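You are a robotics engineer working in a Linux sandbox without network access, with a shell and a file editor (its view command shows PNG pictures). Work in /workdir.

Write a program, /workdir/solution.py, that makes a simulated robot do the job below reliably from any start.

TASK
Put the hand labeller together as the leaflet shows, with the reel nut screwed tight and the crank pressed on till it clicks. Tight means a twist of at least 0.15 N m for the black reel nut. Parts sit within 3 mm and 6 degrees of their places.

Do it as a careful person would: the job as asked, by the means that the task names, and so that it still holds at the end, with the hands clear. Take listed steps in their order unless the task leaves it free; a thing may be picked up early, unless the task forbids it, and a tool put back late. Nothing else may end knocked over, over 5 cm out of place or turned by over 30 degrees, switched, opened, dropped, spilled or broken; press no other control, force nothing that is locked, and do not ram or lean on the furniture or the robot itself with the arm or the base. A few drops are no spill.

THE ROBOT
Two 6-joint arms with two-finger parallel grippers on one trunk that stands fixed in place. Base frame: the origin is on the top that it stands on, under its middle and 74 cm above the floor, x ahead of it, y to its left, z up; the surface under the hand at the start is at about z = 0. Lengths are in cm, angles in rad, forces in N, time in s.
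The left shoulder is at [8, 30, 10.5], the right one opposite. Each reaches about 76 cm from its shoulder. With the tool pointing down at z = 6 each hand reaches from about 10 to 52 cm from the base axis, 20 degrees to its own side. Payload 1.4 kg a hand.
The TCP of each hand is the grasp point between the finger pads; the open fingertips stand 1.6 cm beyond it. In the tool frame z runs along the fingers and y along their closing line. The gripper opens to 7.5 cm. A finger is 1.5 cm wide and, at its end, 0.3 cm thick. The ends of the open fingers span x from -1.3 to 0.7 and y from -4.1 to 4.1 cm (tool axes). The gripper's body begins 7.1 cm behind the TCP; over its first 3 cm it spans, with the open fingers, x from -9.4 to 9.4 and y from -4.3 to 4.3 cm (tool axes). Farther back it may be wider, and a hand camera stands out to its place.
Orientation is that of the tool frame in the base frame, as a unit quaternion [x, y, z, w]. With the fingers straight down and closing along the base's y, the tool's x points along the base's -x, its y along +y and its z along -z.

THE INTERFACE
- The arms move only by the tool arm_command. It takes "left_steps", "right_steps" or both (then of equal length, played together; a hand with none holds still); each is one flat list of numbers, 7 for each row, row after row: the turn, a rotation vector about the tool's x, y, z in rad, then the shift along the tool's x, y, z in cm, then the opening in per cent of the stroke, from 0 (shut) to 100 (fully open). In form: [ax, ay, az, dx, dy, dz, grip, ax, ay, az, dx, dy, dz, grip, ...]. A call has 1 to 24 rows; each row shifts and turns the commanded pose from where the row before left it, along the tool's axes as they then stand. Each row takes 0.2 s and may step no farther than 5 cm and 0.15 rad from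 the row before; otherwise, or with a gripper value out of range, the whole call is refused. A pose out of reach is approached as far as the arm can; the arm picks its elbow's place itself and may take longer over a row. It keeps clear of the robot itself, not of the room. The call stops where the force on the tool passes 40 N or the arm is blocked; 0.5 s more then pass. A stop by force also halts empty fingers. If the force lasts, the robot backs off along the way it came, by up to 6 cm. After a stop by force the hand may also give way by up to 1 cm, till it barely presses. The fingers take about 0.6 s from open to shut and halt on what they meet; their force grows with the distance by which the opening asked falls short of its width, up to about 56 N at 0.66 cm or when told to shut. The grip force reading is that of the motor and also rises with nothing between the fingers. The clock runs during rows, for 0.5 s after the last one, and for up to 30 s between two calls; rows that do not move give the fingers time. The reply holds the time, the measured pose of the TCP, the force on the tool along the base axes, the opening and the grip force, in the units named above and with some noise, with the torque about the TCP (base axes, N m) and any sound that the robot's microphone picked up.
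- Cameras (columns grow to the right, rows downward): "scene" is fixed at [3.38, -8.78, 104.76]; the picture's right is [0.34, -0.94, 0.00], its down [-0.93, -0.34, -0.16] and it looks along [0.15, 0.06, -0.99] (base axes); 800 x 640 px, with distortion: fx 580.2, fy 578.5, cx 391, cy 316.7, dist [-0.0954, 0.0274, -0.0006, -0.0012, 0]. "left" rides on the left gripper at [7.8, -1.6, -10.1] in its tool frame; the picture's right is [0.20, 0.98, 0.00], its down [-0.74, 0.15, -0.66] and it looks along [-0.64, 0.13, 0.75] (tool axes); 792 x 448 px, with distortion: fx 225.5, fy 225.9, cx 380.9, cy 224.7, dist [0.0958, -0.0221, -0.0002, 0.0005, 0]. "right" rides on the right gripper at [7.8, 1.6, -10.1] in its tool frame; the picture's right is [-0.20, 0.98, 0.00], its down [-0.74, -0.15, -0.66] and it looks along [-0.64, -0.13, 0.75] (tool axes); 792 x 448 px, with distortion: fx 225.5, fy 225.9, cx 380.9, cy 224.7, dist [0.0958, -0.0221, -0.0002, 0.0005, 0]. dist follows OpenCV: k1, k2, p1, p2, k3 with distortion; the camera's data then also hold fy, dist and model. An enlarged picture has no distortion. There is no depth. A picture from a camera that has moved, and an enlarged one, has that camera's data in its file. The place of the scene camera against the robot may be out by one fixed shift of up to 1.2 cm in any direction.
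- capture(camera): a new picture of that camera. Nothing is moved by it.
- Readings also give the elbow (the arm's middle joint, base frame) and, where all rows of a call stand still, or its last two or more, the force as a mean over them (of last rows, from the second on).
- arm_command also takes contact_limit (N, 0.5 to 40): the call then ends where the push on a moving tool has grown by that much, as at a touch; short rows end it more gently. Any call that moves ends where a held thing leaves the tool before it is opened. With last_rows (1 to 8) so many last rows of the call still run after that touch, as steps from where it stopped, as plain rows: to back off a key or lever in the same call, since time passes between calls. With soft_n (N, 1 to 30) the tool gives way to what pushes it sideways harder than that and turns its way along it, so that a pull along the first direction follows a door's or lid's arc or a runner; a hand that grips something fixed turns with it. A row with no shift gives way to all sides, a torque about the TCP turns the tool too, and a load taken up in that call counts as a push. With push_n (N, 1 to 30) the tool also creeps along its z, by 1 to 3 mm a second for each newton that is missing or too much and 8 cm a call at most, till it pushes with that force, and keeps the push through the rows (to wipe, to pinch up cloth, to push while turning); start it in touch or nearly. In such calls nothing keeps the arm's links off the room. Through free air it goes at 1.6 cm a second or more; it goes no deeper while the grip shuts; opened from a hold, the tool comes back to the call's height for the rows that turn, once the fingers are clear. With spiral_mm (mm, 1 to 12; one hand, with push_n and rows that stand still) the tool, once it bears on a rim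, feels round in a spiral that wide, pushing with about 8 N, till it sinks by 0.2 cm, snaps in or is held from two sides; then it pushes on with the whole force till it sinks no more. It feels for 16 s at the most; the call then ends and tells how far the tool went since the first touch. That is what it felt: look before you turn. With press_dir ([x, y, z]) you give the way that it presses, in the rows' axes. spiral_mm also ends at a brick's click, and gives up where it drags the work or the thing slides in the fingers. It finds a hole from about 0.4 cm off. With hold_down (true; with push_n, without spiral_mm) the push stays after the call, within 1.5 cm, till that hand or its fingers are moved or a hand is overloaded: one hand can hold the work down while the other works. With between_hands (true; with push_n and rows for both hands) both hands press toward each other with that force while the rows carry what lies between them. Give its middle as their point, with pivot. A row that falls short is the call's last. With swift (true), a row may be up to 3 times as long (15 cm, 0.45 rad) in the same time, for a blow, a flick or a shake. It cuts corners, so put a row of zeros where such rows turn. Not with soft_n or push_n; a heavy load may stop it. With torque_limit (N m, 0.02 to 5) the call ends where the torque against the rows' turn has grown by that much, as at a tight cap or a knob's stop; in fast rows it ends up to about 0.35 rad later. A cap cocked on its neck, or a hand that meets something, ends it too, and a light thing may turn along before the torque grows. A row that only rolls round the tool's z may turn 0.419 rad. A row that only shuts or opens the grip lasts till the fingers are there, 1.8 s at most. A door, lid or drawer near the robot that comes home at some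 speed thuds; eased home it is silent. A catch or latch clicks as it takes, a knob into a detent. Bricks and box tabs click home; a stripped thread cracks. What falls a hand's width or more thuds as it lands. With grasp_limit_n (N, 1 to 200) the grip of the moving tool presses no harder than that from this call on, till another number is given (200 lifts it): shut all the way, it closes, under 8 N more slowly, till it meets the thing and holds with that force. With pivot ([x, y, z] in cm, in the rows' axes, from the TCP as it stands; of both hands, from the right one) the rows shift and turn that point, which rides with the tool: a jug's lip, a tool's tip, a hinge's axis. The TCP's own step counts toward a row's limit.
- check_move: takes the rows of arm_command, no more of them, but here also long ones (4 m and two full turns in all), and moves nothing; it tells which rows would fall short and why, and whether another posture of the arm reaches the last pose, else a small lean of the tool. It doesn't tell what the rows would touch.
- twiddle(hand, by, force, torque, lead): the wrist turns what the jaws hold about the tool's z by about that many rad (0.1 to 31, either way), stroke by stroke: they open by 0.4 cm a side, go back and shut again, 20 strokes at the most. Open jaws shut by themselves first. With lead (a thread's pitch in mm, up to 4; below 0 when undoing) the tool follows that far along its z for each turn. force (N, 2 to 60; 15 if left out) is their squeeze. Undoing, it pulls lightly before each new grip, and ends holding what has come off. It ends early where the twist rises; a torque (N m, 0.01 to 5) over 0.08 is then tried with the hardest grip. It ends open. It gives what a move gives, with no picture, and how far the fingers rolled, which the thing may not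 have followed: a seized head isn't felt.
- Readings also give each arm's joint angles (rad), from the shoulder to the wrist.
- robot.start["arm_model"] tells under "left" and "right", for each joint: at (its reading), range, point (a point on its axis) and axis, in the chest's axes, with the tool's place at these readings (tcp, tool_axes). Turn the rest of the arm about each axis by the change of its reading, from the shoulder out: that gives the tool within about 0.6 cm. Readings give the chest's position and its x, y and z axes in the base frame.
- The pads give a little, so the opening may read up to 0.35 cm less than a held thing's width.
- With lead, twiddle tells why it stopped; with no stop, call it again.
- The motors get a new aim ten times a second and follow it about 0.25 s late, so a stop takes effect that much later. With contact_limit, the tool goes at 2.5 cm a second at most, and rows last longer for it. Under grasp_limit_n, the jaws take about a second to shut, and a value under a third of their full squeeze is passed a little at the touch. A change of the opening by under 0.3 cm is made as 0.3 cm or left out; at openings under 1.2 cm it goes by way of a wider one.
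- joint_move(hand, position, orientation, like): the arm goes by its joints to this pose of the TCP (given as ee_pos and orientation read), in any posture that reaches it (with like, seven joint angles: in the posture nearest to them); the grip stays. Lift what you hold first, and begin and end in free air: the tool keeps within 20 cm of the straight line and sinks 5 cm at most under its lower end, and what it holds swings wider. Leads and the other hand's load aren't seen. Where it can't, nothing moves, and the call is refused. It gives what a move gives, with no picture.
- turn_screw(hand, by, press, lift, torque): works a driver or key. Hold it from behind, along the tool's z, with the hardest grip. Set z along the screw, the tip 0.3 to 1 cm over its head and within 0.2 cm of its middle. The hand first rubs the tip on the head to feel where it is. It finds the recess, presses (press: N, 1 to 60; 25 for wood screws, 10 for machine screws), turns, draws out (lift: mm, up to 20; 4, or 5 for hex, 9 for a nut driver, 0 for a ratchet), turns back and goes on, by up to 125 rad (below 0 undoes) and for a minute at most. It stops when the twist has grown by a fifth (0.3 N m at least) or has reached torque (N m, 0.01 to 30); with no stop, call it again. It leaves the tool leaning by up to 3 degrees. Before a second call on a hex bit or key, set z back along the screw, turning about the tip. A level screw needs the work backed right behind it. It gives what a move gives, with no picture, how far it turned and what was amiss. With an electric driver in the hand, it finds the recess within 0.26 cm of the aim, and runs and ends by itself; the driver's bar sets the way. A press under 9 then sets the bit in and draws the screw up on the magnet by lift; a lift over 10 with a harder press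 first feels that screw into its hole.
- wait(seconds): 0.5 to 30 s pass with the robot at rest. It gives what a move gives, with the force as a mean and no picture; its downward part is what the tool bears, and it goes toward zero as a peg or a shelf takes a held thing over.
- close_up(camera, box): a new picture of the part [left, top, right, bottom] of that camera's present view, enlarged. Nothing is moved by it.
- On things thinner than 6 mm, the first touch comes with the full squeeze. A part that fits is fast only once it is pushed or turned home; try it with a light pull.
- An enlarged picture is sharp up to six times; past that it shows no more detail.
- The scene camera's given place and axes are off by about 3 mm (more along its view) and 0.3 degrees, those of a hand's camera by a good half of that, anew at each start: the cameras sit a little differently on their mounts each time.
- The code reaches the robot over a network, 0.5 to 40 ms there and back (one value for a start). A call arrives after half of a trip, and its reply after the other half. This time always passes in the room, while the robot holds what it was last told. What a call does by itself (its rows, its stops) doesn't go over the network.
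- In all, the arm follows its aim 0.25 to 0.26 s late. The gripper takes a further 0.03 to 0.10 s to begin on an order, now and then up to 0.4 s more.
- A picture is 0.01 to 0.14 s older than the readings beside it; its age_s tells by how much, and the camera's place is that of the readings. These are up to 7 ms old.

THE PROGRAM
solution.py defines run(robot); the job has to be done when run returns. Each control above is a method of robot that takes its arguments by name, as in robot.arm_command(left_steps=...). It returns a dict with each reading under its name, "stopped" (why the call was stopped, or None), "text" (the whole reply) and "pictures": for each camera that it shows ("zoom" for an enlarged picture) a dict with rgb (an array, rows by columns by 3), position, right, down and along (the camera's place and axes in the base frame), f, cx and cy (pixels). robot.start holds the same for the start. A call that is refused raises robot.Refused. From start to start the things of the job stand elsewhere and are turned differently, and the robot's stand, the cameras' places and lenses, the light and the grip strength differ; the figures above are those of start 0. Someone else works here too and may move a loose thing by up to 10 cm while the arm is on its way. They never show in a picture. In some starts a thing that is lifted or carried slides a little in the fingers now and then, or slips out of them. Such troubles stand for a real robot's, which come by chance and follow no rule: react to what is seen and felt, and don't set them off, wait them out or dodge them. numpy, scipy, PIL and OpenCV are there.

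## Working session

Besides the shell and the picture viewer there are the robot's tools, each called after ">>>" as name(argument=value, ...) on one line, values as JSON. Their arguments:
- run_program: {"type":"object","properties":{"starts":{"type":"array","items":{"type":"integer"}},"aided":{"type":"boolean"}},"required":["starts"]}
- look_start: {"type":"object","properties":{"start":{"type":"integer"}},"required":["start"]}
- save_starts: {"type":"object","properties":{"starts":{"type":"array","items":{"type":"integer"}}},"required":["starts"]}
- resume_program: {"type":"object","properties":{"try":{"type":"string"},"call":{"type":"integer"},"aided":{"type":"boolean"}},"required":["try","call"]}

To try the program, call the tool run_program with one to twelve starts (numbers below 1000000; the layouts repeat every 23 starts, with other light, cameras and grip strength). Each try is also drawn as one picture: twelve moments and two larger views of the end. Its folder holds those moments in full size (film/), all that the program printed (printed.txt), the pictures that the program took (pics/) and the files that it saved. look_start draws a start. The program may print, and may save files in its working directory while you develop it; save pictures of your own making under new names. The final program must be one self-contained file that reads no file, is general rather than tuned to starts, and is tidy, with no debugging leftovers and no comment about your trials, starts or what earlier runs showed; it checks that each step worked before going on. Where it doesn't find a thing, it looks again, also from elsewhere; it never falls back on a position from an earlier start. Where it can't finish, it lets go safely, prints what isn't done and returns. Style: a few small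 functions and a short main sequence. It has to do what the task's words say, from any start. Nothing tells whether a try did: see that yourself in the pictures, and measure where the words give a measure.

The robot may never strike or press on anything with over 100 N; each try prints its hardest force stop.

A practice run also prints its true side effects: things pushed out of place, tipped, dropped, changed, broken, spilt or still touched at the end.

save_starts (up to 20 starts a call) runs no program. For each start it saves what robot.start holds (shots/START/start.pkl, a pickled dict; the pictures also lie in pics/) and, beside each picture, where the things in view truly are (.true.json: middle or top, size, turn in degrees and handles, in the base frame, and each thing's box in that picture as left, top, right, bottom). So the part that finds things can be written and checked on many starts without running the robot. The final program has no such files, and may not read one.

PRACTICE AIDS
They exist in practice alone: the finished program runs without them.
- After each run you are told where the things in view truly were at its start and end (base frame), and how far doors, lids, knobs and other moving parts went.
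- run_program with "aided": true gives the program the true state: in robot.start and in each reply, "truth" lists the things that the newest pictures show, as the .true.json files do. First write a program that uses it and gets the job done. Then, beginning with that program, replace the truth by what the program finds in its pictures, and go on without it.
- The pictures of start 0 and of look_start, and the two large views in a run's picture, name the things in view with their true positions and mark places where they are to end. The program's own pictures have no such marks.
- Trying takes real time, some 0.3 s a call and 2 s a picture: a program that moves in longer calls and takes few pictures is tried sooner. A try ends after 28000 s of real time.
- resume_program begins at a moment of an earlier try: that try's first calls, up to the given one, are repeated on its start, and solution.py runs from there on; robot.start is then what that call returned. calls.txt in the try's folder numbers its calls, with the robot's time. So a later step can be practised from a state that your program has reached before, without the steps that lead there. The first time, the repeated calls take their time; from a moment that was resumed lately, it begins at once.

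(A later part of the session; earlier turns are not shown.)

View /workdir/pics/s.png

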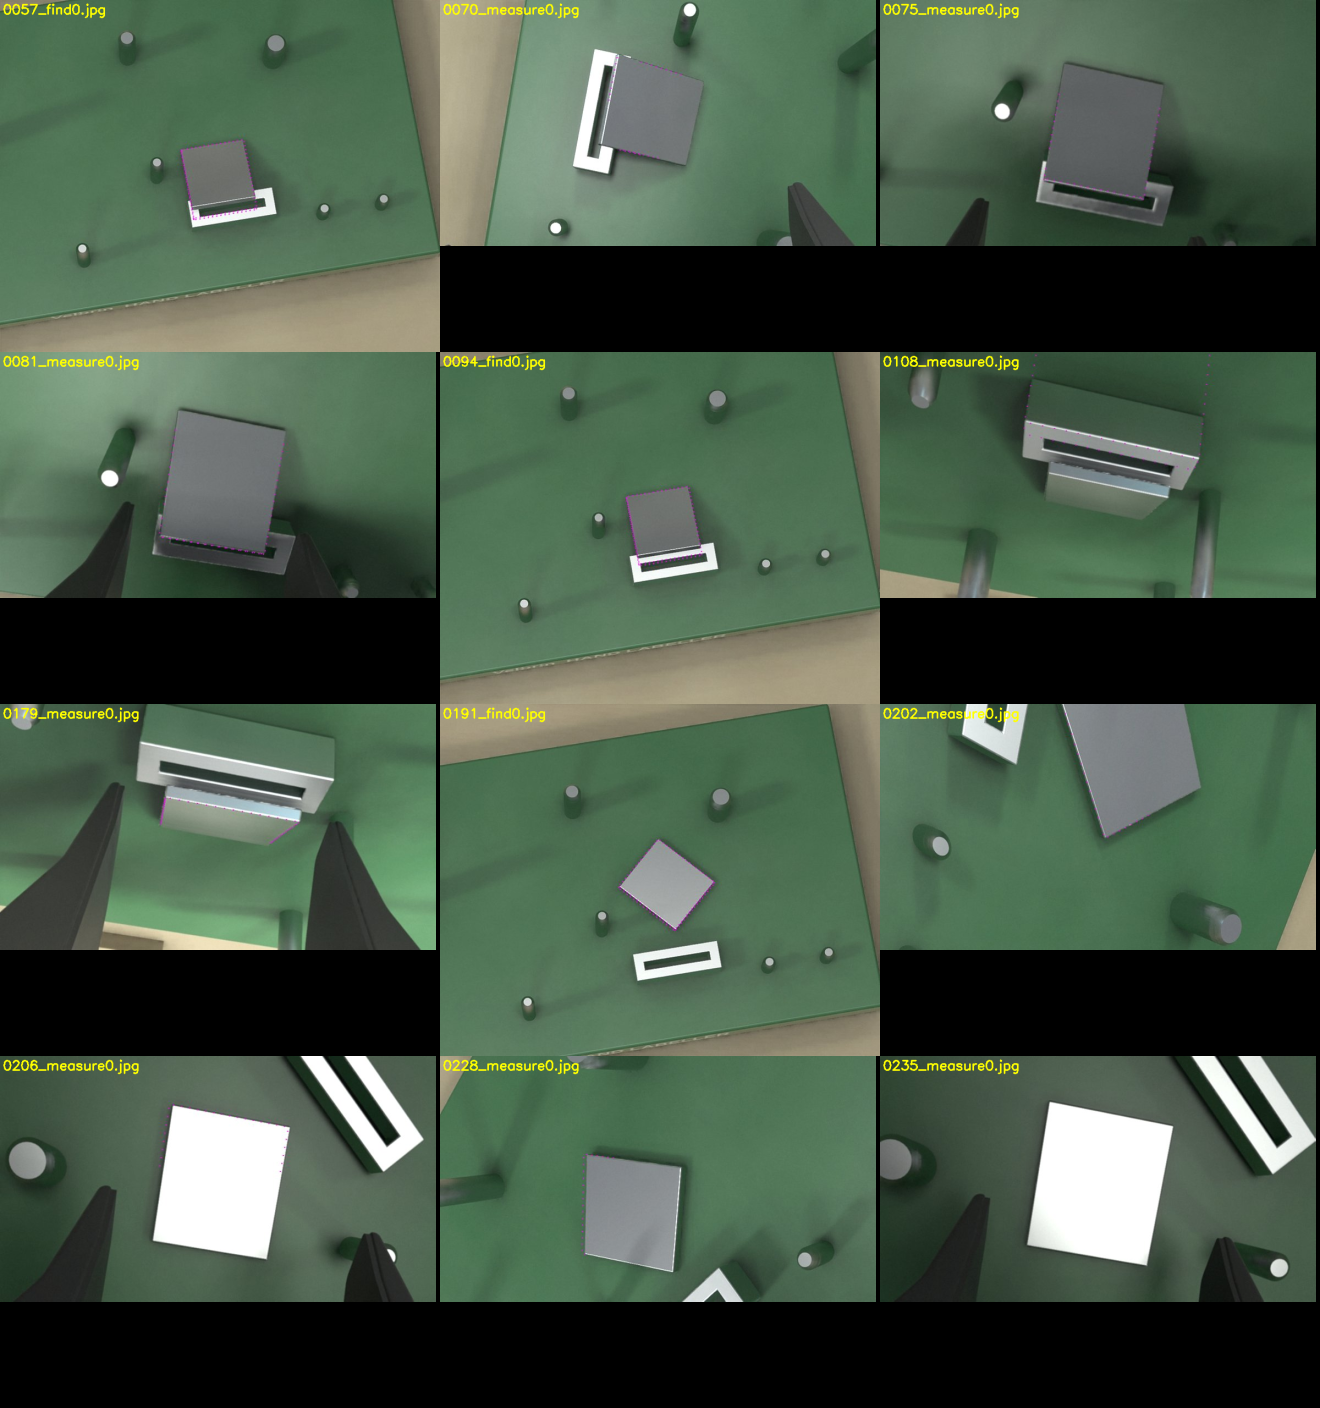

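```bash
cd /workdir; cat dev/b2_parts.py; sed -n '/^def hand_balls/,/^def /p' dev/c_arm.py dev/f_arm.py dev/h_travel.py | head -40; sed -n 40,101p dev/dbg.py
```

```text
# ---------------------------------------------------------------- the labeller, its board and the leaflet

def pin(at, radius, top):
    return lathe([(radius, 1.2), (radius, top - 0.35), (radius - 0.12, top)], at, sides=20, weight=2.0)


def flanged(radius, thickness, boss, height, hole):
    return [drum(radius, 0, thickness), drum(boss, thickness, height), bore(hole, 0, height)]


def rounded(radius, low, high, rounding, at):
    corner = [(rounding * (1 - np.sin(a)), rounding * (1 - np.cos(a))) for a in np.linspace(0, np.pi / 2, 4)]
    return lathe([(radius - r, z) for r, rise in corner for z in (low + rise, high - rise)], at, sides=24)


def flip(height):
    return pose((0, 0, height), np.pi * X)


BOARD_TOP, BASE_FOOT, BASE_TOP = 0.8, 1.1, 1.2
SPINDLE, DRUM_PIN, SPOOL_PIN, SLOT = (-7.8, 1.2), (6.8, 3.0), (0.0, 4.2), (3.6, -4.0)
ROLLER_PINS, NEST_PINS = ((0.4, -1.8), (-3.6, -5.2)), ((7.8, -4.8), (10.6, -4.8))
PLATE_STAND = pose((6, 11, BOARD_TOP))
SPINS = spin(Z, np.arange(24) * 15 * DEG)
ONLY = np.eye(4)[None]

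BOARD = [box((-33, 33), (-15, 15), (0, BOARD_TOP)), box((3.8, 8.2), (10.2, 11.8), (BOARD_TOP, 1.6)),
         box((26.35, 27.15), (-1.5, 0.5), (BOARD_TOP, 2.0))]
BASE = [box((-13, 13), (-7.5, 7.5), (0, BASE_TOP), 0.15), drum(0.5, BASE_TOP, 4.9, SPINDLE, sides=20, weight=2.0),
        lathe([(0.4, 4.9), (0.4, 6.25), (0.28, 6.6)], SPINDLE, sides=20, weight=2.0), pin(DRUM_PIN, 0.5, 3.9),
        pin(SPOOL_PIN, 0.4, 4.5), *(pin(at, 0.3, 4.4) for at in ROLLER_PINS), *(pin(at, 0.3, 2.5) for at in NEST_PINS),
        box((1.6, 5.6), (-4.65, -3.35), (BASE_TOP, 2.27), weight=2.0),
        box((2.05, 5.15), (-4.2, -3.8), (BASE_TOP, 2.27), weight=2.0, inner=True)]
LEAFLET = [Solid([(x, y, z) for x in (-21, 21) for y, z in ((-9.8, 0.15), (5.4, 26.5), (5.7, 26.35), (-9.5, 0))]),
           Solid([(x, y, z) for x in (-20, 20) for y, z in ((-9, 0), (5.7, 25.5), (9.7, 0))], weight=0)]
SURROUNDINGS = [box((57, 90), (-70, 70), (0, 90)), box((-90, -60), (-70, 70), (0, 25))]


class Kind:
    """What is known of a kind of part, in its own frame (origin under its middle, z up as it is fitted).

    colour is that of the first solid; the best of its grips comes first;
    rests are the turns (degrees about x and y) in which it can lie; twins are the poses that look alike.
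    """

    def __init__(self, name, shape, colour, grips, rests, twins=SPINS):
        self.name, self.shape, self.colour, self.grips, self.twins = name, shape, np.array(colour, float), grips, twins
        self.points = np.vstack([solid.points for solid in shape if not solid.inner])
        self.middle = (self.points.min(0) + self.points.max(0)) / 2
        self.radius = norm(self.points - self.middle, axis=1).max()
        self.round = len(twins) >= len(SPINS)
        self.rests = [self.resting(x, y) for x, y in rests]
        self.tumbles = [self.resting(x, y) for x in range(0, 181 if self.round else 360, 26)
                        for y in ([0] if self.round else range(-78, 79, 26)) if x % 52 == 0 or abs(y) < 60]
        grid = np.stack(np.meshgrid(*(np.arange(low + 0.1, high, 0.3) for low, high in
                                      zip(self.points.min(0), self.points.max(0)))), -1).reshape(-1, 3)
        inside = [np.any([solid.distance(grid) < 0 for solid in shape if solid.inner == inner], 0) for inner in (False, True)]
        self.filling = grid[inside[0] & ~inside[1]]

    def resting(self, about_x, about_y):
        """The pose in which the part, turned by so many degrees, lies over the origin."""
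        turn = spin(X, about_x * DEG) @ spin(Y, about_y * DEG)
        return pose(-np.r_[place(turn, self.middle)[:2], place(turn, self.points)[:, 2].min()]) @ turn


def grip(point, width, headings=(0,), depths=(1.0, 1.3)):
    """A point to take between the pads, the width there, and the hand's headings (degrees) and distances from it."""
    return point, width, headings, depths


def either_way_up(twins, height):
    return np.concatenate([twins, flip(height) @ twins])


ROLLER = Kind("white roller", [drum(0.9, 0, 2.8), bore(0.33, 0, 2.8)], (245, 240, 215),
              [grip((0, 0, 1.6), 1.8)], [(0, 0), (90, 0)], either_way_up(SPINS, 2.8))
NEST = Kind("orange nest",
            [box((-2.2, 2.2), (-1.45, -0.05), (0, 1.6)), *(bore(0.35, 0, 1.6, (x, -0.75)) for x in (-1.4, 1.4)),
             *(prism([(0, -0.05), (0, 0.2), (1.2 * s, 1.45), (2.2 * s, 1.45), (2.2 * s, -0.05)], 0, 1.6) for s in (-1, 1))],
            (212, 126, 58), [grip((0, -0.2, 0.95), 4.4, [90, 270])], [(0, 0), (90, 0), (-90, 0), (0, 90), (0, -90)],
            np.array([np.eye(4), pose((0, 0, 1.6), np.pi * Y)]))
PLATE = Kind("peel plate", [box((-1.5, 1.5), (-0.15, 0.15), (0, 3.4))], (170, 170, 160),
             [grip((0, 0, 2.5), 0.3), grip((0, 0, 2.7), 3.0, [90], (1.55, 1.85, 2.1))], [(90, 0), (0, 0)], either_way_up(SPINS[::12], 3.4))
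HUB = Kind("grey hub", flanged(4.2, 0.3, 1.2, 2.6, 0.53), (140, 141, 133),
           [grip((0, 0, 1.6), 2.4)], [(0, 0), (142.5, 0), (180, 0)])
ROLL = Kind("label roll", [drum(2.9, 0, 2.2), bore(1.45, 0, 2.2), bore(1.25, 0, 2.2)], (232, 222, 180),
            [grip((0, 0, 1.15), 5.8)], [(0, 0), (90, 0)], either_way_up(SPINS, 2.2))
COVER = Kind("red cover", flanged(4.2, 0.26, 1.2, 1.4, 0.53), (190, 88, 76),
             [grip((0, 0, 1.15), 2.4)], [(0, 0), (180, 0)])
NUT = Kind("black nut", [drum(1.3, 0.18, 1.3), drum(0.8, 0, 0.18), bore(0.433, 0, 1.3)], (60, 60, 56),
           [grip((0, 0, 0.9), 2.6)], [(0, 0), (90, 0), (180, 0)])
SPOOL = Kind("blue spool", flanged(2.6, 0.3, 1.1, 2.9, 0.43), (49, 80, 127),
             [grip((0, 0, 1.8), 2.2)], [(0, 0), (120, 0), (180, 0)])
DRUM = Kind("black drum", [drum(2.2, 0.1, 2.7), drum(1.2, 0, 2.8), lathe([(0.5, 2.8), (0.5, 3.65), (0.38, 4.0)], sides=20)],
            (51, 51, 47), [grip((0, 0, 3.5), 1.0), grip((0, 0, 1.5), 4.4)], [(0, 0), (90, 0), (144, 0)])
CRANK = Kind("crank", [rounded(0.8, 1.8, 4.0, 0.3, (3.8, 0)), box((-1.1, 4.6), (-0.85, 0.85), (1.2, 1.7), 0.15),
                       drum(1.1, 0, 1.2), bore(0.53, 0, 1.2)], (55, 55, 52),
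             [grip((0, 0, 0.85), 2.2, [0, 180]), grip((1.75, 0, 1.4), 5.7, [90, 270]), grip((3.8, 0, 3.0), 1.6, range(0, 360, 30))], [(94, 0), (-94, 0), (0, 0)], ONLY)
WOOD, GREEN, TABLE = np.array([(160, 145, 115), (82, 117, 80), (188, 184, 168)], float)


class Step:
    """A step of the leaflet: the part, its seat in the base's frame, and how far above that it meets what takes it."""

    def __init__(self, kind, over, height, entry):
        self.kind, self.seat, self.travel = kind, pose((*over, height)), entry - height


JOB = [*(Step(ROLLER, at, BASE_TOP, 4.4) for at in ROLLER_PINS), Step(NEST, (9.2, -4.05), BASE_TOP, 2.5),
       Step(PLATE, SLOT, BASE_TOP, 2.27), Step(HUB, SPINDLE, BASE_TOP, 6.6), Step(ROLL, SPINDLE, 1.5, 3.8),
       Step(COVER, SPINDLE, 3.8, 6.6), Step(NUT, SPINDLE, 5.95, 6.6), Step(SPOOL, SPOOL_PIN, BASE_TOP, 4.5),
       Step(DRUM, DRUM_PIN, BASE_TOP, 3.9), Step(CRANK, DRUM_PIN, 4.1, 5.2)]
NUT_SEAT, CRANK_SEAT = pose((*SPINDLE, 5.2)), pose((*DRUM_PIN, 4.0))
def hand_balls(width, side):
    """Balls (x, y, z, radius) that fill the gripper and its camera, in the tool's frame."""
    balls = []
    for z in (1.58, 1.1, 0.6, 0, -0.7, -1.5, -2.4, -3.4, -4.4, -5.3, -6.2):
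        back = np.interp(z, (-6.2, -5.3, -3.6, 0, 1.58), (-8, -6, -4.2, -2, -0.6))
        front, thick = np.interp(z, (-5.8, 1.58), (1.1, 0.6)), np.interp(z, (-5.9, -1.15, 1.58), (2.3, 0.6, 0.3))
        radius = 0.07 * (1.58 - z)
        for x in np.linspace(back, front, 2 + int((front - back) / (0.45 + 2 * radius))):
            balls += [(x, s * (width / 2 + y), z, radius) for s in (1, -1) for y in (radius, thick)]
    balls += [(x, y, -8.4, 1.8) for x in np.linspace(-8.2, 0, 5) for y in np.linspace(-3.3, 3.3, 4)]
    balls += [(x, y, -6.1, 0.8) for x in (-9.2, -7.8) for y in np.linspace(-3.8, 3.8, 7)]
    balls += [(-4.4, 0, -12, 3.4), (-8.3, 0, -11.8, 2.4), (1.5, -0.6 * side, -12.3, 1.2), (4.8, -1.1 * side, -11.6, 1.2)]
    return np.array(balls + [(8.3, -1.6 * side, -10.7, 2.0)])


def carried(poses, balls):
        _Log.t=r.get('t',_Log.t)
        tr=r.get('truth')
        if tr:
            tr=tr['things'] if isinstance(tr,dict) else tr
            _Log.last=tr
            for t in tr: _Log.truth[t['name']]=t
    def __getattr__(s,name):
        def call(**k):
            r=getattr(s.robot,name)(**k); _Log.calls+=1; s.eat(r)
            o={a:(b if not a.endswith('_steps') else (len(b)//7,np.reshape(b,(-1,7))[:,:6].sum(0).round(2).tolist(),round(b[-1]))) for a,b in k.items()}
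            h='left' if 'left_steps' in k or k.get('hand')=='left' else 'right'
            extra=[l for l in r['text'].split('\n') if not l.startswith(('left_','right_','t:','chest'))] if name!='close_up' else ''
            s.raw.write(f"{_Log.calls} {name} {o} "+(f"-> {r.get(h+'_ee_pos')} F{r.get(h+'_force')} T{r.get(h+'_wrist_torque')} w{r.get(h+'_width')} g{r.get(h+'_grasp_force')} {r['stopped']} {extra}" if name!='close_up' else '')+'\n'); s.raw.flush()
            return r
        return call
def true_near(kind,p):
    c=[t for t in (_Log.last or []) if t['name'].split()[-1]==kind.name.split()[-1]]
    if not c: return ''
    t=min(c,key=lambda t:norm(np.array(t['centre'])-p)); return f"err{(p-t['centre']).round(2)} tilt {t['tilt']}"
def checkpoint(bench,tag=''):
    th=lambda t:(t.kind.name,t.at)
    st=dict(furniture=[(s.points,s.weight) for s in bench.furniture],camera=bench.camera,board=bench.board,base=bench.base,cov=bench.cov,loose=[th(t) for t in bench.loose],fitted=[th(t) for t in bench.fitted],
        arms=[dict(errors=a.model.errors,held=a.held and th(a.held),**{k:getattr(a,k) for k in ('mount','given_mount','slack','opening','hold','first_hold','motors','width','held_width')}) for a in bench.arms],calls=_Log.calls)
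    os.makedirs('ck',exist_ok=True); pickle.dump(st,open(f'ck/{_Log.calls:04d}_{tag}.pkl'.replace(' ','_'),'wb'))
    if not os.path.exists('ck/start.pk'): pickle.dump(bench.robot.start,open('ck/start.pk','wb'))
def restore(robot,run,call):
    d=glob.glob(f'/workdir/runs/{run}*')[0]; st=ld(glob.glob(f'{d}/ck/{call:04d}_*')[0]); robot.start=ld(d+'/ck/start.pk')
    kinds={s.kind.name:s.kind for s in JOB}; th=lambda t:Thing(kinds[t[0]],t[1])
    bench=Bench(robot); _Log.calls=st['calls']
    for k in ('camera','board','base','cov'): setattr(bench,k,st[k])
    bench.furniture=[Solid(*s) for s in st['furniture']] if 'furniture' in st else BOARD+SURROUNDINGS+moved(LEAFLET,pose((0,27.3,0)))
    robot.check_move=lambda **k:{'text':''}
    bench.loose=[th(t) for t in st['loose']]; bench.fitted=[th(t) for t in st['fitted']]
    for a,s in zip(bench.arms,st['arms']):
        a.model=Kinematics(a.hand,s.pop('errors')); h=s.pop('held'); a.held=h and th(h)
        for k,v in s.items(): setattr(a,k,v)
    return bench
def run_picture(run,call):
    import json
    from PIL import Image
    d=glob.glob(f'/workdir/runs/{run}*')[0]; ns=[int(l.split()[0]) for l in open(d+'/raw.txt') if ' close_up ' in l[:16]]
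    f=sorted(glob.glob(d+'/pics/*_zoom.json'),key=lambda f:int(f.split('/')[-1].split('_')[0]))[ns.index(call)]
    p=json.load(open(f)); p['rgb']=np.array(Image.open(f[:-4]+'png').convert('RGB')); return p
def run_view(arm,run,call):
    p=run_picture(run,call); arm.motors=joints_for(arm.hand,camera_pose(p)@inv(arm.given_mount))[0]
    v=View(p,arm.tool@arm.mount,[(finger_shape(arm.width),arm.tool,0.12)]); v.tool=arm.tool; return v
def last_bench(run,before=1e9):
    class R: start=None
    d=glob.glob(f'/workdir/runs/{run}*')[0]
    return restore(R(),run,max(n for n in (int(f.split('/')[-1][:4]) for f in glob.glob(d+'/ck/*.pkl')) if n<=before))
def words(r): return [l for l in r['text'].split('\n') if not l.startswith(('left_','right_','t:','chest'))]
DO=[]; OFFSET=np.zeros(3)
TUMBLE=0; DROP=0; _dropped={}
def maybe_drop(arm,way):
    if not DROP or not arm.held or _dropped.get(arm.held.kind.name,0)>=DROP: return
    _dropped[arm.held.kind.name]=_dropped.get(arm.held.kind.name,0)+1
    rng=np.random.default_rng(); s=rng.uniform(0.1,0.95); mid=way[1]+s*(way[-2]-way[1]); arm.follow([way[1],mid])
    if TUMBLE:
        up=raised(arm,mid,15); arm.follow([up]); mid=np.clip(up+TUMBLE*rng.uniform(-1,1,6)*(0,0,0,1,1,0)-(0,0,0,.3*TUMBLE,0,0),LOWEST+.1,HIGHEST-.1); arm.follow([mid]); way=[mid,mid+(0.3,0,0,0,0,0),0]
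    name=arm.held.kind.name; note('DROP',name,arm.tool[:3,3].round(1)); arm.held=None; arm.opening=min(arm.width+2.5,STROKE)
    arm.follow([mid+0.15*(way[-2]-mid)+1e-3]); raise Trouble(f'dropped the {name}')
```

```bash
cd /workdir; sed -n '/^class Arm/,$p' dev/f_arm.py; cat dev/h_travel.py
```

```text
class Arm:
    """One arm, moved and seen in true poses: its readings are corrected by the errors learnt so far."""

    def __init__(self, robot, hand):
        self.robot, self.hand, self.model = robot, hand, Kinematics(hand, Kinematics.USUAL)
        self.opening, self.held, self.hold, self.first_hold, self.held_width = STROKE, None, None, None, 0.0
        self.slack, self.heard, self.misses = 0.0, "", 0
        self.take(robot.start)
        self.mount = self.given_mount = inv(link_poses(hand, self.motors)[-1]) @ camera_pose(robot.start["pictures"][hand])

    def take(self, reply):
        turn = Rotation.from_quat(reply[self.hand + "_orientation"]).as_rotvec()
        self.motors = joints_for(self.hand, pose(reply[self.hand + "_ee_pos"], turn))[0]
        self.width = reply[self.hand + "_width"]
        self.heard += "".join(line for line in reply["text"].splitlines() if line.startswith("heard"))
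        self.reply = reply  # DEV
        return reply

    @property
    def q(self):
        return self.model.joints(self.motors, self.slack)

    @property
    def tool(self):
        return self.model.tool(self.q)

    def balls(self, q, width=None, load=None):
        """Balls that fill the upper arm, the forearm, and the hand with its load (balls in the tool's frame)."""
        frames = self.model.frames(q)
        hand = hand_balls(max(self.width, self.opening) if width is None else width, SIDE[self.hand])
        return (*arm_balls(frames), carried(frames[-1], hand if load is None else np.vstack([hand, load])))

    def parkings(self):
        """Joint angles with the arm folded away over its shoulder, the usual ones first; a load stays low."""
        if self.held:
            ways = [(swing, -0.1, 1.8, 1.3) for swing in (0.1, -0.4, 0.4)]
        else:
            ways = [(swing, *fold) for fold in ((-0.7, 1.7, 0.2), (-1.35, 2.75, 0)) for swing in (0.1, -0.6, 0.6)]
            ways += [(swing, 0.3, 1.4, 1.15) for swing in (0.2, -0.4)]
        return np.pad(ways, ((0, 0), (0, 2))) * (SIDE[self.hand], 1, 1, 1, 1, 1)

    def steps(self, motors, longest=(0.149, 4.9)):
        """The rows that take the motors from where they are through these angles."""
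        tools = link_poses(self.hand, np.vstack([self.motors, motors]))[-1]
        steps = inv(tools[:-1]) @ tools[1:]
        rows = np.hstack([turn_of(steps), steps[:, :3, 3]])
        rows /= np.maximum((norm(rows.reshape(-1, 2, 3), axis=2) / longest).max(1), 1)[:, None]
        rows = np.column_stack([rows, np.full(len(rows), 100 * self.opening / STROKE)])
        return {self.hand + "_steps": rows.round(5).ravel().tolist()}

    def may_take(self, q):
        """Whether the robot would let the arm go through these joint angles, close to its body as they are."""
        motors = self.model.motors(q, 0)
        motors = np.vstack([np.linspace(self.motors, motors[0], 13)[1:-1], motors])
        short = re.search(r"short: row ([\d, ]+)", self.robot.check_move(**self.steps(motors, np.inf))["text"])
        return not short or int(short[1].split(",")[-1]) <= len(motors) - len(q)

    def drive(self, motors, **options):
        """One call that takes the motors from where they are through these angles, a row for each."""
        swings = np.vstack([self.motors, motors])[:, 0]
        reply = self.take(self.robot.arm_command(**self.steps(motors), **options))
        swings[1:] += self.motors[0] - swings[-1]
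        self.slack = slack_along(swings if np.ptp(swings) > 2 * DEG else swings[[0, -1]], self.slack, 0.15 * DEG)[-1]
        if self.held and self.width < 0.6 * self.held_width:
            name, self.held = self.held.kind.name, None
            raise Trouble(f"the {name} slipped out of the fingers")
        return reply["stopped"]

    def follow(self, way, stride=3.5, **options):
        """Move through joint angles, easing in and out; tells why it stopped on the way, if it did."""
        way = np.vstack([self.q, way])
        way = np.vstack([np.linspace(a, b, 40, endpoint=False) for a, b in zip(way, way[1:])] + [way[-1]])
        motors = self.model.motors(way, slack_along(way[:, 0], self.slack, 0.04 * DEG))
        tools = link_poses(self.hand, motors)[-1]
        steps = inv(tools[:-1]) @ tools[1:]
        effort = np.maximum(norm(steps[:, :3, 3], axis=1) / stride, norm(turn_of(steps), axis=1) / 0.13)
        effort = np.cumsum(np.r_[0, effort + 1e-9])
        calls = np.linspace(0, effort[-1], 2 + int(effort[-1] / 20))
        for first, last in zip(calls, calls[1:]):
            count = np.arange(int(min(3 * (last - first) + 1, last - first + 3)))
            pace = np.cumsum(np.minimum(np.minimum(count + 1, count[::-1] + 1), 3))
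            marks = first + (last - first) * pace / pace[-1]
            stopped = self.drive(np.column_stack([np.interp(marks, effort, joint) for joint in motors.T]), **options)
            if stopped:
                return stopped
        return None

    def glide(self, goal, stride=1.5, **options):
        """Move the tool straight to a pose."""
        start = self.tool
        path, margin = self.model.solve(np.array([nudge(start, share * gap(start, goal)) for share in np.linspace(0.2, 1, 5)]))
        if margin.min() < -0.03:
            raise Trouble("the arm can't get there")
        return self.follow(path, stride, **options)

    def settle(self, goal, within_cm=0.15, **options):
        """Glide to a pose, and again while the arm comes to rest beside it."""
        for _ in range(7):
            miss = gap(self.tool, goal)
            if norm(miss * (5, 5, 5, 1, 1, 0.5)) < within_cm:
                return
            if self.glide(goal, **options):
                raise Trouble("the hand met something")
        if norm(gap(self.tool, goal)[3:]) > within_cm + 0.3:
            raise Trouble("the arm doesn't get there")

    def press(self, force):
        """Creep straight down until the tool pushes with this force, and ease off again."""
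        below = self.model.motors(self.model.solve(pose(-Z) @ self.tool)[0], self.slack)
        down = (inv(link_poses(self.hand, self.motors)[-1]) @ link_poses(self.hand, below)[-1])[:3, 3]
        return self.drive([self.motors] * 6, push_n=force, press_dir=unit(down).round(4).tolist())

    def grip(self, opening, **options):
        self.opening = min(opening, STROKE)
        self.drive(self.motors, **options)

    def look(self, points=None):
        """A view by the hand's camera, enlarged about these points."""
        picture = enlarge(self.robot, self.hand, self.tool @ self.mount, points)
        self.motors = joints_for(self.hand, camera_pose(picture) @ inv(self.given_mount))[0]
        view = View(picture, self.tool @ self.mount, [(finger_shape(self.width), self.tool, 0.12)])
        view.tool = self.tool
        return view

    def find_mount(self):
        """Measure where the camera sits on the hand, by the fingers in its pictures."""
        shifts = []
        for opening in (2.0, 5.0):
            self.grip(opening)
            view = self.look(place(self.tool, around(-0.5 * Z, np.array([1.5, opening / 2 + 0.5, 2.2]))))
            view.camera, view.screens = self.given_mount, []
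            cov = spread(0.002, 0.15, self.given_mount[:3, 3])
            shifts.append(best_fit([view], finger_shape(self.width), ONLY, cov, (0.4, 0.2, 0.1, 0.07), jitters=8))
            note("mount", self.hand, fmt(shifts[-1].at), round(shifts[-1].score, 2))  # DEV
        weights = [inv(found.cov) for found in shifts]
        mean = np.linalg.solve(sum(weights), sum(w @ gap(np.eye(4), found.at) for w, found in zip(weights, shifts)))
        self.mount = inv(nudge(np.eye(4), mean)) @ self.given_mount


# ---------------------------------------------------------------- getting about

def clearances(arm, q, bodies, width=None, load=None):
    """The least distance of the arm, at these joint angles, from each solid of bodies and from its own upper arm."""
    upper, fore, hand = arm.balls(np.atleast_2d(q), width, load)
    rough = hand[:, (hand[0, :, 3] > 1) | (np.arange(hand.shape[1]) % 8 == 0), None]
    own = norm(rough[..., :3] - upper[:, None, :, :3], axis=-1) - rough[..., 3] - upper[:, None, :, 3]
    return np.r_[gaps(np.concatenate([fore, hand], 1), bodies), min(own.min() - 1.2, 3.0)]


def load_of(kind, hold):
    """Balls that fill a held part, in the tool's frame."""
    points = np.vstack([s.middle + share * (s.points[::1 + len(s.points) // 16] - s.middle)
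                        for s in kind.shape if not s.inner for share in ((1, 1, 1), (0.4, 0.4, 1))])
    return np.column_stack([place(hold, points), np.full(len(points), 0.2)])


def raised(arm, q, height):
    """Joint angles with the tool at least this high, straight above its place as far as the joints allow."""
    tool = arm.model.tool(q)
    if tool[2, 3] >= height:
        return q
    tool[2, 3] = height
    return np.clip(arm.model.solve(tool)[0], np.minimum(q, LOWEST + (0.1, 0.1, 0.55, 0.1, 0.1, 0.1)), np.maximum(q, HIGHEST - 0.1))


def rise(arm, height):
    """Take the hand straight up by this much."""
    q, start = arm.q, arm.tool[2, 3]
    arm.follow([raised(arm, q, start + share * height) for share in (0.25, 0.5, 0.75, 1)], 1.5)


def travel(bench, arm, goal):
    """Take the arm to these joint angles by a way that is high and clear."""
    bodies, start = bench.bodies(arm), arm.q
    load = load_of(arm.held.kind, arm.hold) if arm.held else None
    ends = clearances(arm, np.array([start, goal]), bodies, load=load)
    needed = np.minimum(2.0, ends - 0.25 * np.abs(ends) - 0.1)
    for attempt in range(80):
        height = (10, 13, 17, 23)[attempt % 4]
        way = [start, raised(arm, start, height), raised(arm, goal, height), goal]
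        if attempt >= 4:
            way.insert(2, np.clip((way[1] + way[2]) / 2 + RANDOM.normal(0, 0.2 + attempt / 150, 6), LOWEST + 0.3, HIGHEST - 0.3))
        legs = (np.linspace(a, b, 3 + int(10 * np.abs(a - b).max())) for a, b in zip(way, way[1:]))
        if all(arm.model.solve(arm.model.tool(leg))[1].min() > -0.05
               and (clearances(arm, leg, bodies, load=load) > needed).all() for leg in legs):
            note("travel", arm.hand, attempt, goal.round(2))  # DEV
            maybe_drop(arm, way)  # DEV
            if arm.follow(way[1:]):
                raise Trouble("the arm was stopped on its way")
            return
    raise Trouble("there is no clear way for the arm")


def park(bench, arm, choice=0):
    """Take the arm out of the other's way."""
    if np.abs(arm.q - arm.parkings()[choice]).max() > 0.15:
        travel(bench, arm, arm.parkings()[choice])


def clear_views(bench, count):
    """Park the arms in so many ways, each showing the scene camera most of what it has seen least; pauses after each."""
    points = np.array([(x, y, 1.5) for x in range(8, 53, 2) for y in range(-46, 47, 2) if x > 20 or abs(y) < 22])
    eye, wanted = bench.camera[:3, 3], 1.0 + 3 * (norm(points - 31 * X, axis=1) < 18)
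    for _ in range(count):
        for arm in bench.arms:
            balls = np.concatenate(arm.balls(arm.parkings()), 1)[:, :, None]
            hidden = (norm(np.cross(balls[..., :3] - eye, unit(points - eye)), axis=-1) < balls[..., 3]).any(1)
            choice = np.argmin(hidden @ wanted / wanted.sum() + 0.01 * (np.arange(len(hidden)) > 0))
            note("park", arm.hand, choice, hidden.mean(1).round(2))  # DEV
            park(bench, arm, choice)
            wanted *= 1 + 30 * hidden[choice]
        yield


def viewpoints(bench, arm, target, count):
    """Joint angles, each unlike the ones before, at which the hand's camera sees a point clear of the fingers."""
    q = RANDOM.uniform((-1.7, -0.6, 0.6, -0.2, -0.6, -1.5), (1.7, 1.3, 2.8, 1.35, 0.6, 1.5), (30000, 6))
    tools, eye = arm.model.tool(q), arm.mount[:3, 3]
    local = place(inv(tools), target[None])[:, 0]
    off_axis, distance = angle_between(local - eye, X - eye), norm(local - eye, axis=1)
    steep = angle_between(place(tools, eye[None])[:, 0] - target, Z) < 0.9
    covered = np.any([solid.hides(local, eye, 1.5) for solid in finger_shape(STROKE)], 0)
    usable = (tools[:, 2, 3] > 12) & (tools[:, 2, 2] < -0.75) & steep & ~covered & (off_axis < 0.7)
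    q = q[usable][np.argsort((off_axis + distance / 25)[usable])[:40]]
    bodies, apart = bench.bodies(arm), np.linspace(9, 8, len(q))
    while count and apart.max(initial=0) > 0:
        best = apart.argmax()
        apart[best] = 0
        if clearances(arm, q[best], bodies).min() > 2.5:
            apart, count = np.minimum(apart, norm(q - q[best], axis=1)), count - 1
            yield q[best]


def stations(bench, point, count):
    """Take the nearer hand to so many places from which it sees a point; gives its arm at each."""
    arm = bench.arms[int(point[1] < 0)]
    park(bench, bench.other(arm))
    arm.opening = STROKE
    for q in viewpoints(bench, arm, point, count):
        travel(bench, arm, q)
        yield arm


def calibrate(bench):
    """Learn each arm's errors from views of the base, and bring the scene camera into line with the arms."""
    first = bench.base
    for arm in bench.arms:
        arm.find_mount()
        seen = 0
        for q in viewpoints(bench, arm, bench.base[:3, 3], 8):
            travel(bench, arm, q)
            try:
                bench.sight_base(arm, [arm.look(place(bench.base, BASE[0].points * 1.2))])
                seen += 1
            except Trouble:
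                continue
            if seen == 4:
                break
        park(bench, arm)
        note("errors", arm.hand, (arm.model.errors[:12] / DEG).round(1), arm.model.errors[12:15].round(2), arm.model.errors[18:21].round(2), (arm.model.errors[21] / DEG).round(2), fmt(bench.base))  # DEV
    shift = bench.base @ inv(first)
    bench.camera, bench.board = shift @ bench.camera, shift @ bench.board
```

```bash
cd /workdir; grep -n "ground(" dev/[a-m]*_*.py | cut -c1-170; grep -n "^def within" -A6 dev/*.py | head -12; cat dev/ed.py; grep -h -a "OTHER REST" -B2 runs/03[26]_*/log.txt | cut -c1-130 | head -40
```

```text
dev/g_bench.py:67:    def ground(self, point):
dev/i_survey.py:19:        found = identify(view, kind, spot, bench.ground(spot), kind.rests + kind.tumbles * thorough, 1.3)
dev/i_survey.py:69:    for at in [guess] + ([identify(views[0], kind, spot, bench.ground(spot), rests, 2.2).at] if rests else []):
dev/i_survey.py:70:        flat = laid_flat(kind, at, bench.ground(place(at, kind.middle)))
dev/j_plan.py:106:        levels = {bench.ground(point) for point in spot + ring}
dev/k_steps.py:191:        start[2] = max(points[:, 2].min(), bench.ground(start)) + 0.25
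dev/a_geometry.py:75:def within(p, points, half_x, half_y):
dev/a_geometry.py-76-    """Which points lie over a level rectangle about a pose."""
dev/a_geometry.py-77-    return (np.abs((points[..., :2] - p[:2, 3]) @ p[:2, :2]) < (half_x, half_y)).all(-1)
import sys
def sub(f,a,b,n=1):
    s=open('/workdir/dev/'+f).read()
    assert s.count(a)>=1,(f,a[:60],'missing')
    assert n!=1 or s.count(a)==1,(f,a[:60],s.count(a))
    open('/workdir/dev/'+f,'w').write(s.replace(a,b))
def func(f,name,new):
    """replace a top-level def (or method when name has leading spaces)"""
    import re
    s=open('/workdir/dev/'+f).read(); ind=len(name)-len(name.lstrip())
    m=re.search(r'^'+' '*ind+r'(def|class) '+name.strip()+r'\b',s,re.M); assert m,(f,name)
    e=re.search(r'\n+(?=^ {0,%d}\S)'%ind,s[m.end():],re.M)
    end=m.end()+e.start() if e else len(s.rstrip('\n'))
    new=new.strip('\n')
    if new: s=s[:m.start()]+new+s[end:]
    else: s=s[:m.start()].rstrip('\n')+s[end:]
    open('/workdir/dev/'+f,'w').write(s)
[58 t76 r81] measure white roller flat 0.05 free 0.06 seen 101 [ 26.81 -24.78   0.8 ] free-flat [ 0.   -0.03  0.    0.16 -0.02 -0.
[58 t76 r81] measure white roller flat 0.08 free 0.07 seen 93 [ 27.81 -24.71   1.71] free-flat [-0.02 -0.01  0.01 -0.02 -0.    0.0
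[58 t76 r81] OTHER REST
--
[231 t276 r295] measure red cover flat 0.40 free 0.71 seen 139 [17.48 17.28  0.92] free-flat [ 0.   -0.15 -0.   -0.01 -0.02 -0.31]
[231 t276 r295] measure red cover flat 0.39 free 0.80 seen 182 [17.46 17.25  0.55] free-flat [-0.   -0.13  0.    0.22  0.07  0.25]
[231 t276 r295] OTHER REST
--
[164 t150 r236] measure crank flat 0.24 free 0.22 seen 116 [ 29.7  -36.94   1.16] free-flat [ 0.18  0.    0.02  0.06  0.2  -0.03] 
[164 t150 r236] measure crank flat 0.20 free 0.57 seen 99 [ 29.64 -36.83   0.83] free-flat [ 0.45  0.01 -0.04 -0.17 -0.07 -0.45] 
[164 t150 r236] OTHER REST
--
[302 t252 r370] measure label roll flat 0.05 free 0.08 seen 91 [16.47 31.32  3.7 ] free-flat [-0.22 -0.09  0.17  0.13  0.47 -0.19]
[302 t252 r370] measure label roll flat 0.27 free 0.51 seen 89 [18.61 30.64  3.27] free-flat [ 0.07  0.01 -0.   -0.01  0.21 -0.41]
[302 t252 r370] OTHER REST
--
[485 t458 r578] measure label roll flat 0.08 free 0.10 seen 168 [18.45 30.4   3.7 ] free-flat [ 0.1   0.01 -0.01  0.05  0.31 -0.17
[485 t458 r579] measure label roll flat 0.14 free 0.15 seen 80 [20.62 27.49  3.73] free-flat [-0.02 -0.01 -0.04  0.08 -0.    0.01]
[485 t458 r579] OTHER REST
--
[110 t128 r137] measure orange nest flat 0.11 free 0.22 seen 167 [ 29.31 -20.61   0.68] free-flat [-0.26 -0.19  0.    0.09 -0.04 -
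[110 t128 r137] measure orange nest flat 0.69 free 0.69 seen 155 [ 29.66 -17.79   0.85] free-flat [ 0.   -0.01  0.    0.01  0.    
[110 t128 r137] OTHER REST
--
[112 t131 r142] measure orange nest flat 0.06 free 0.07 seen 179 [ 29.58 -17.88   0.8 ] free-flat [-0.01 -0.01 -0.01  0.14  0.11  
[112 t131 r142] measure orange nest flat 0.10 free 0.09 seen 48 [ 29.32 -14.66   2.24] free-flat [ 0.05 -0.05 -0.    0.1   0.04 -0
[112 t131 r142] OTHER REST
--
[540 t698 r966] measure crank flat 0.06 free 0.06 seen 174 [ 32.92 -34.39   2.  ] free-flat [-0.04 -0.05  0.06 -0.01 -0.12 -0.28] 
[540 t698 r966] measure crank flat 0.24 free 0.23 seen 62 [ 32.82 -26.43   0.82] free-flat [ 0.06 -0.09  0.05  0.42  0.02  0.09] 
[540 t698 r966] OTHER REST
--
[178 t217 r272] measure label roll flat 0.07 free 0.08 seen 192 [35.02 17.06  0.89] free-flat [-0.02 -0.02 -0.    0.05 -0.42 -0.02
[178 t217 r272] measure label roll flat 0.05 free 0.11 seen 79 [31.91 16.67  3.71] free-flat [ 0.15 -0.06  0.03  0.26  0.19  0.01]
[178 t217 r272] OTHER REST
--
[243 t289 r365] measure black nut flat 0.23 free 0.47 seen 101 [48.45  3.91  0.95] free-flat [ 0.02  0.    0.   -0.14 -0.14  0.24]
[243 t289 r365] measure black nut flat 0.51 free 0.54 seen 99 [48.45  3.88  0.91] free-flat [ 0.03 -0.01 -0.    0.05  0.1   0.24] 
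[243 t289 r365] OTHER REST
```

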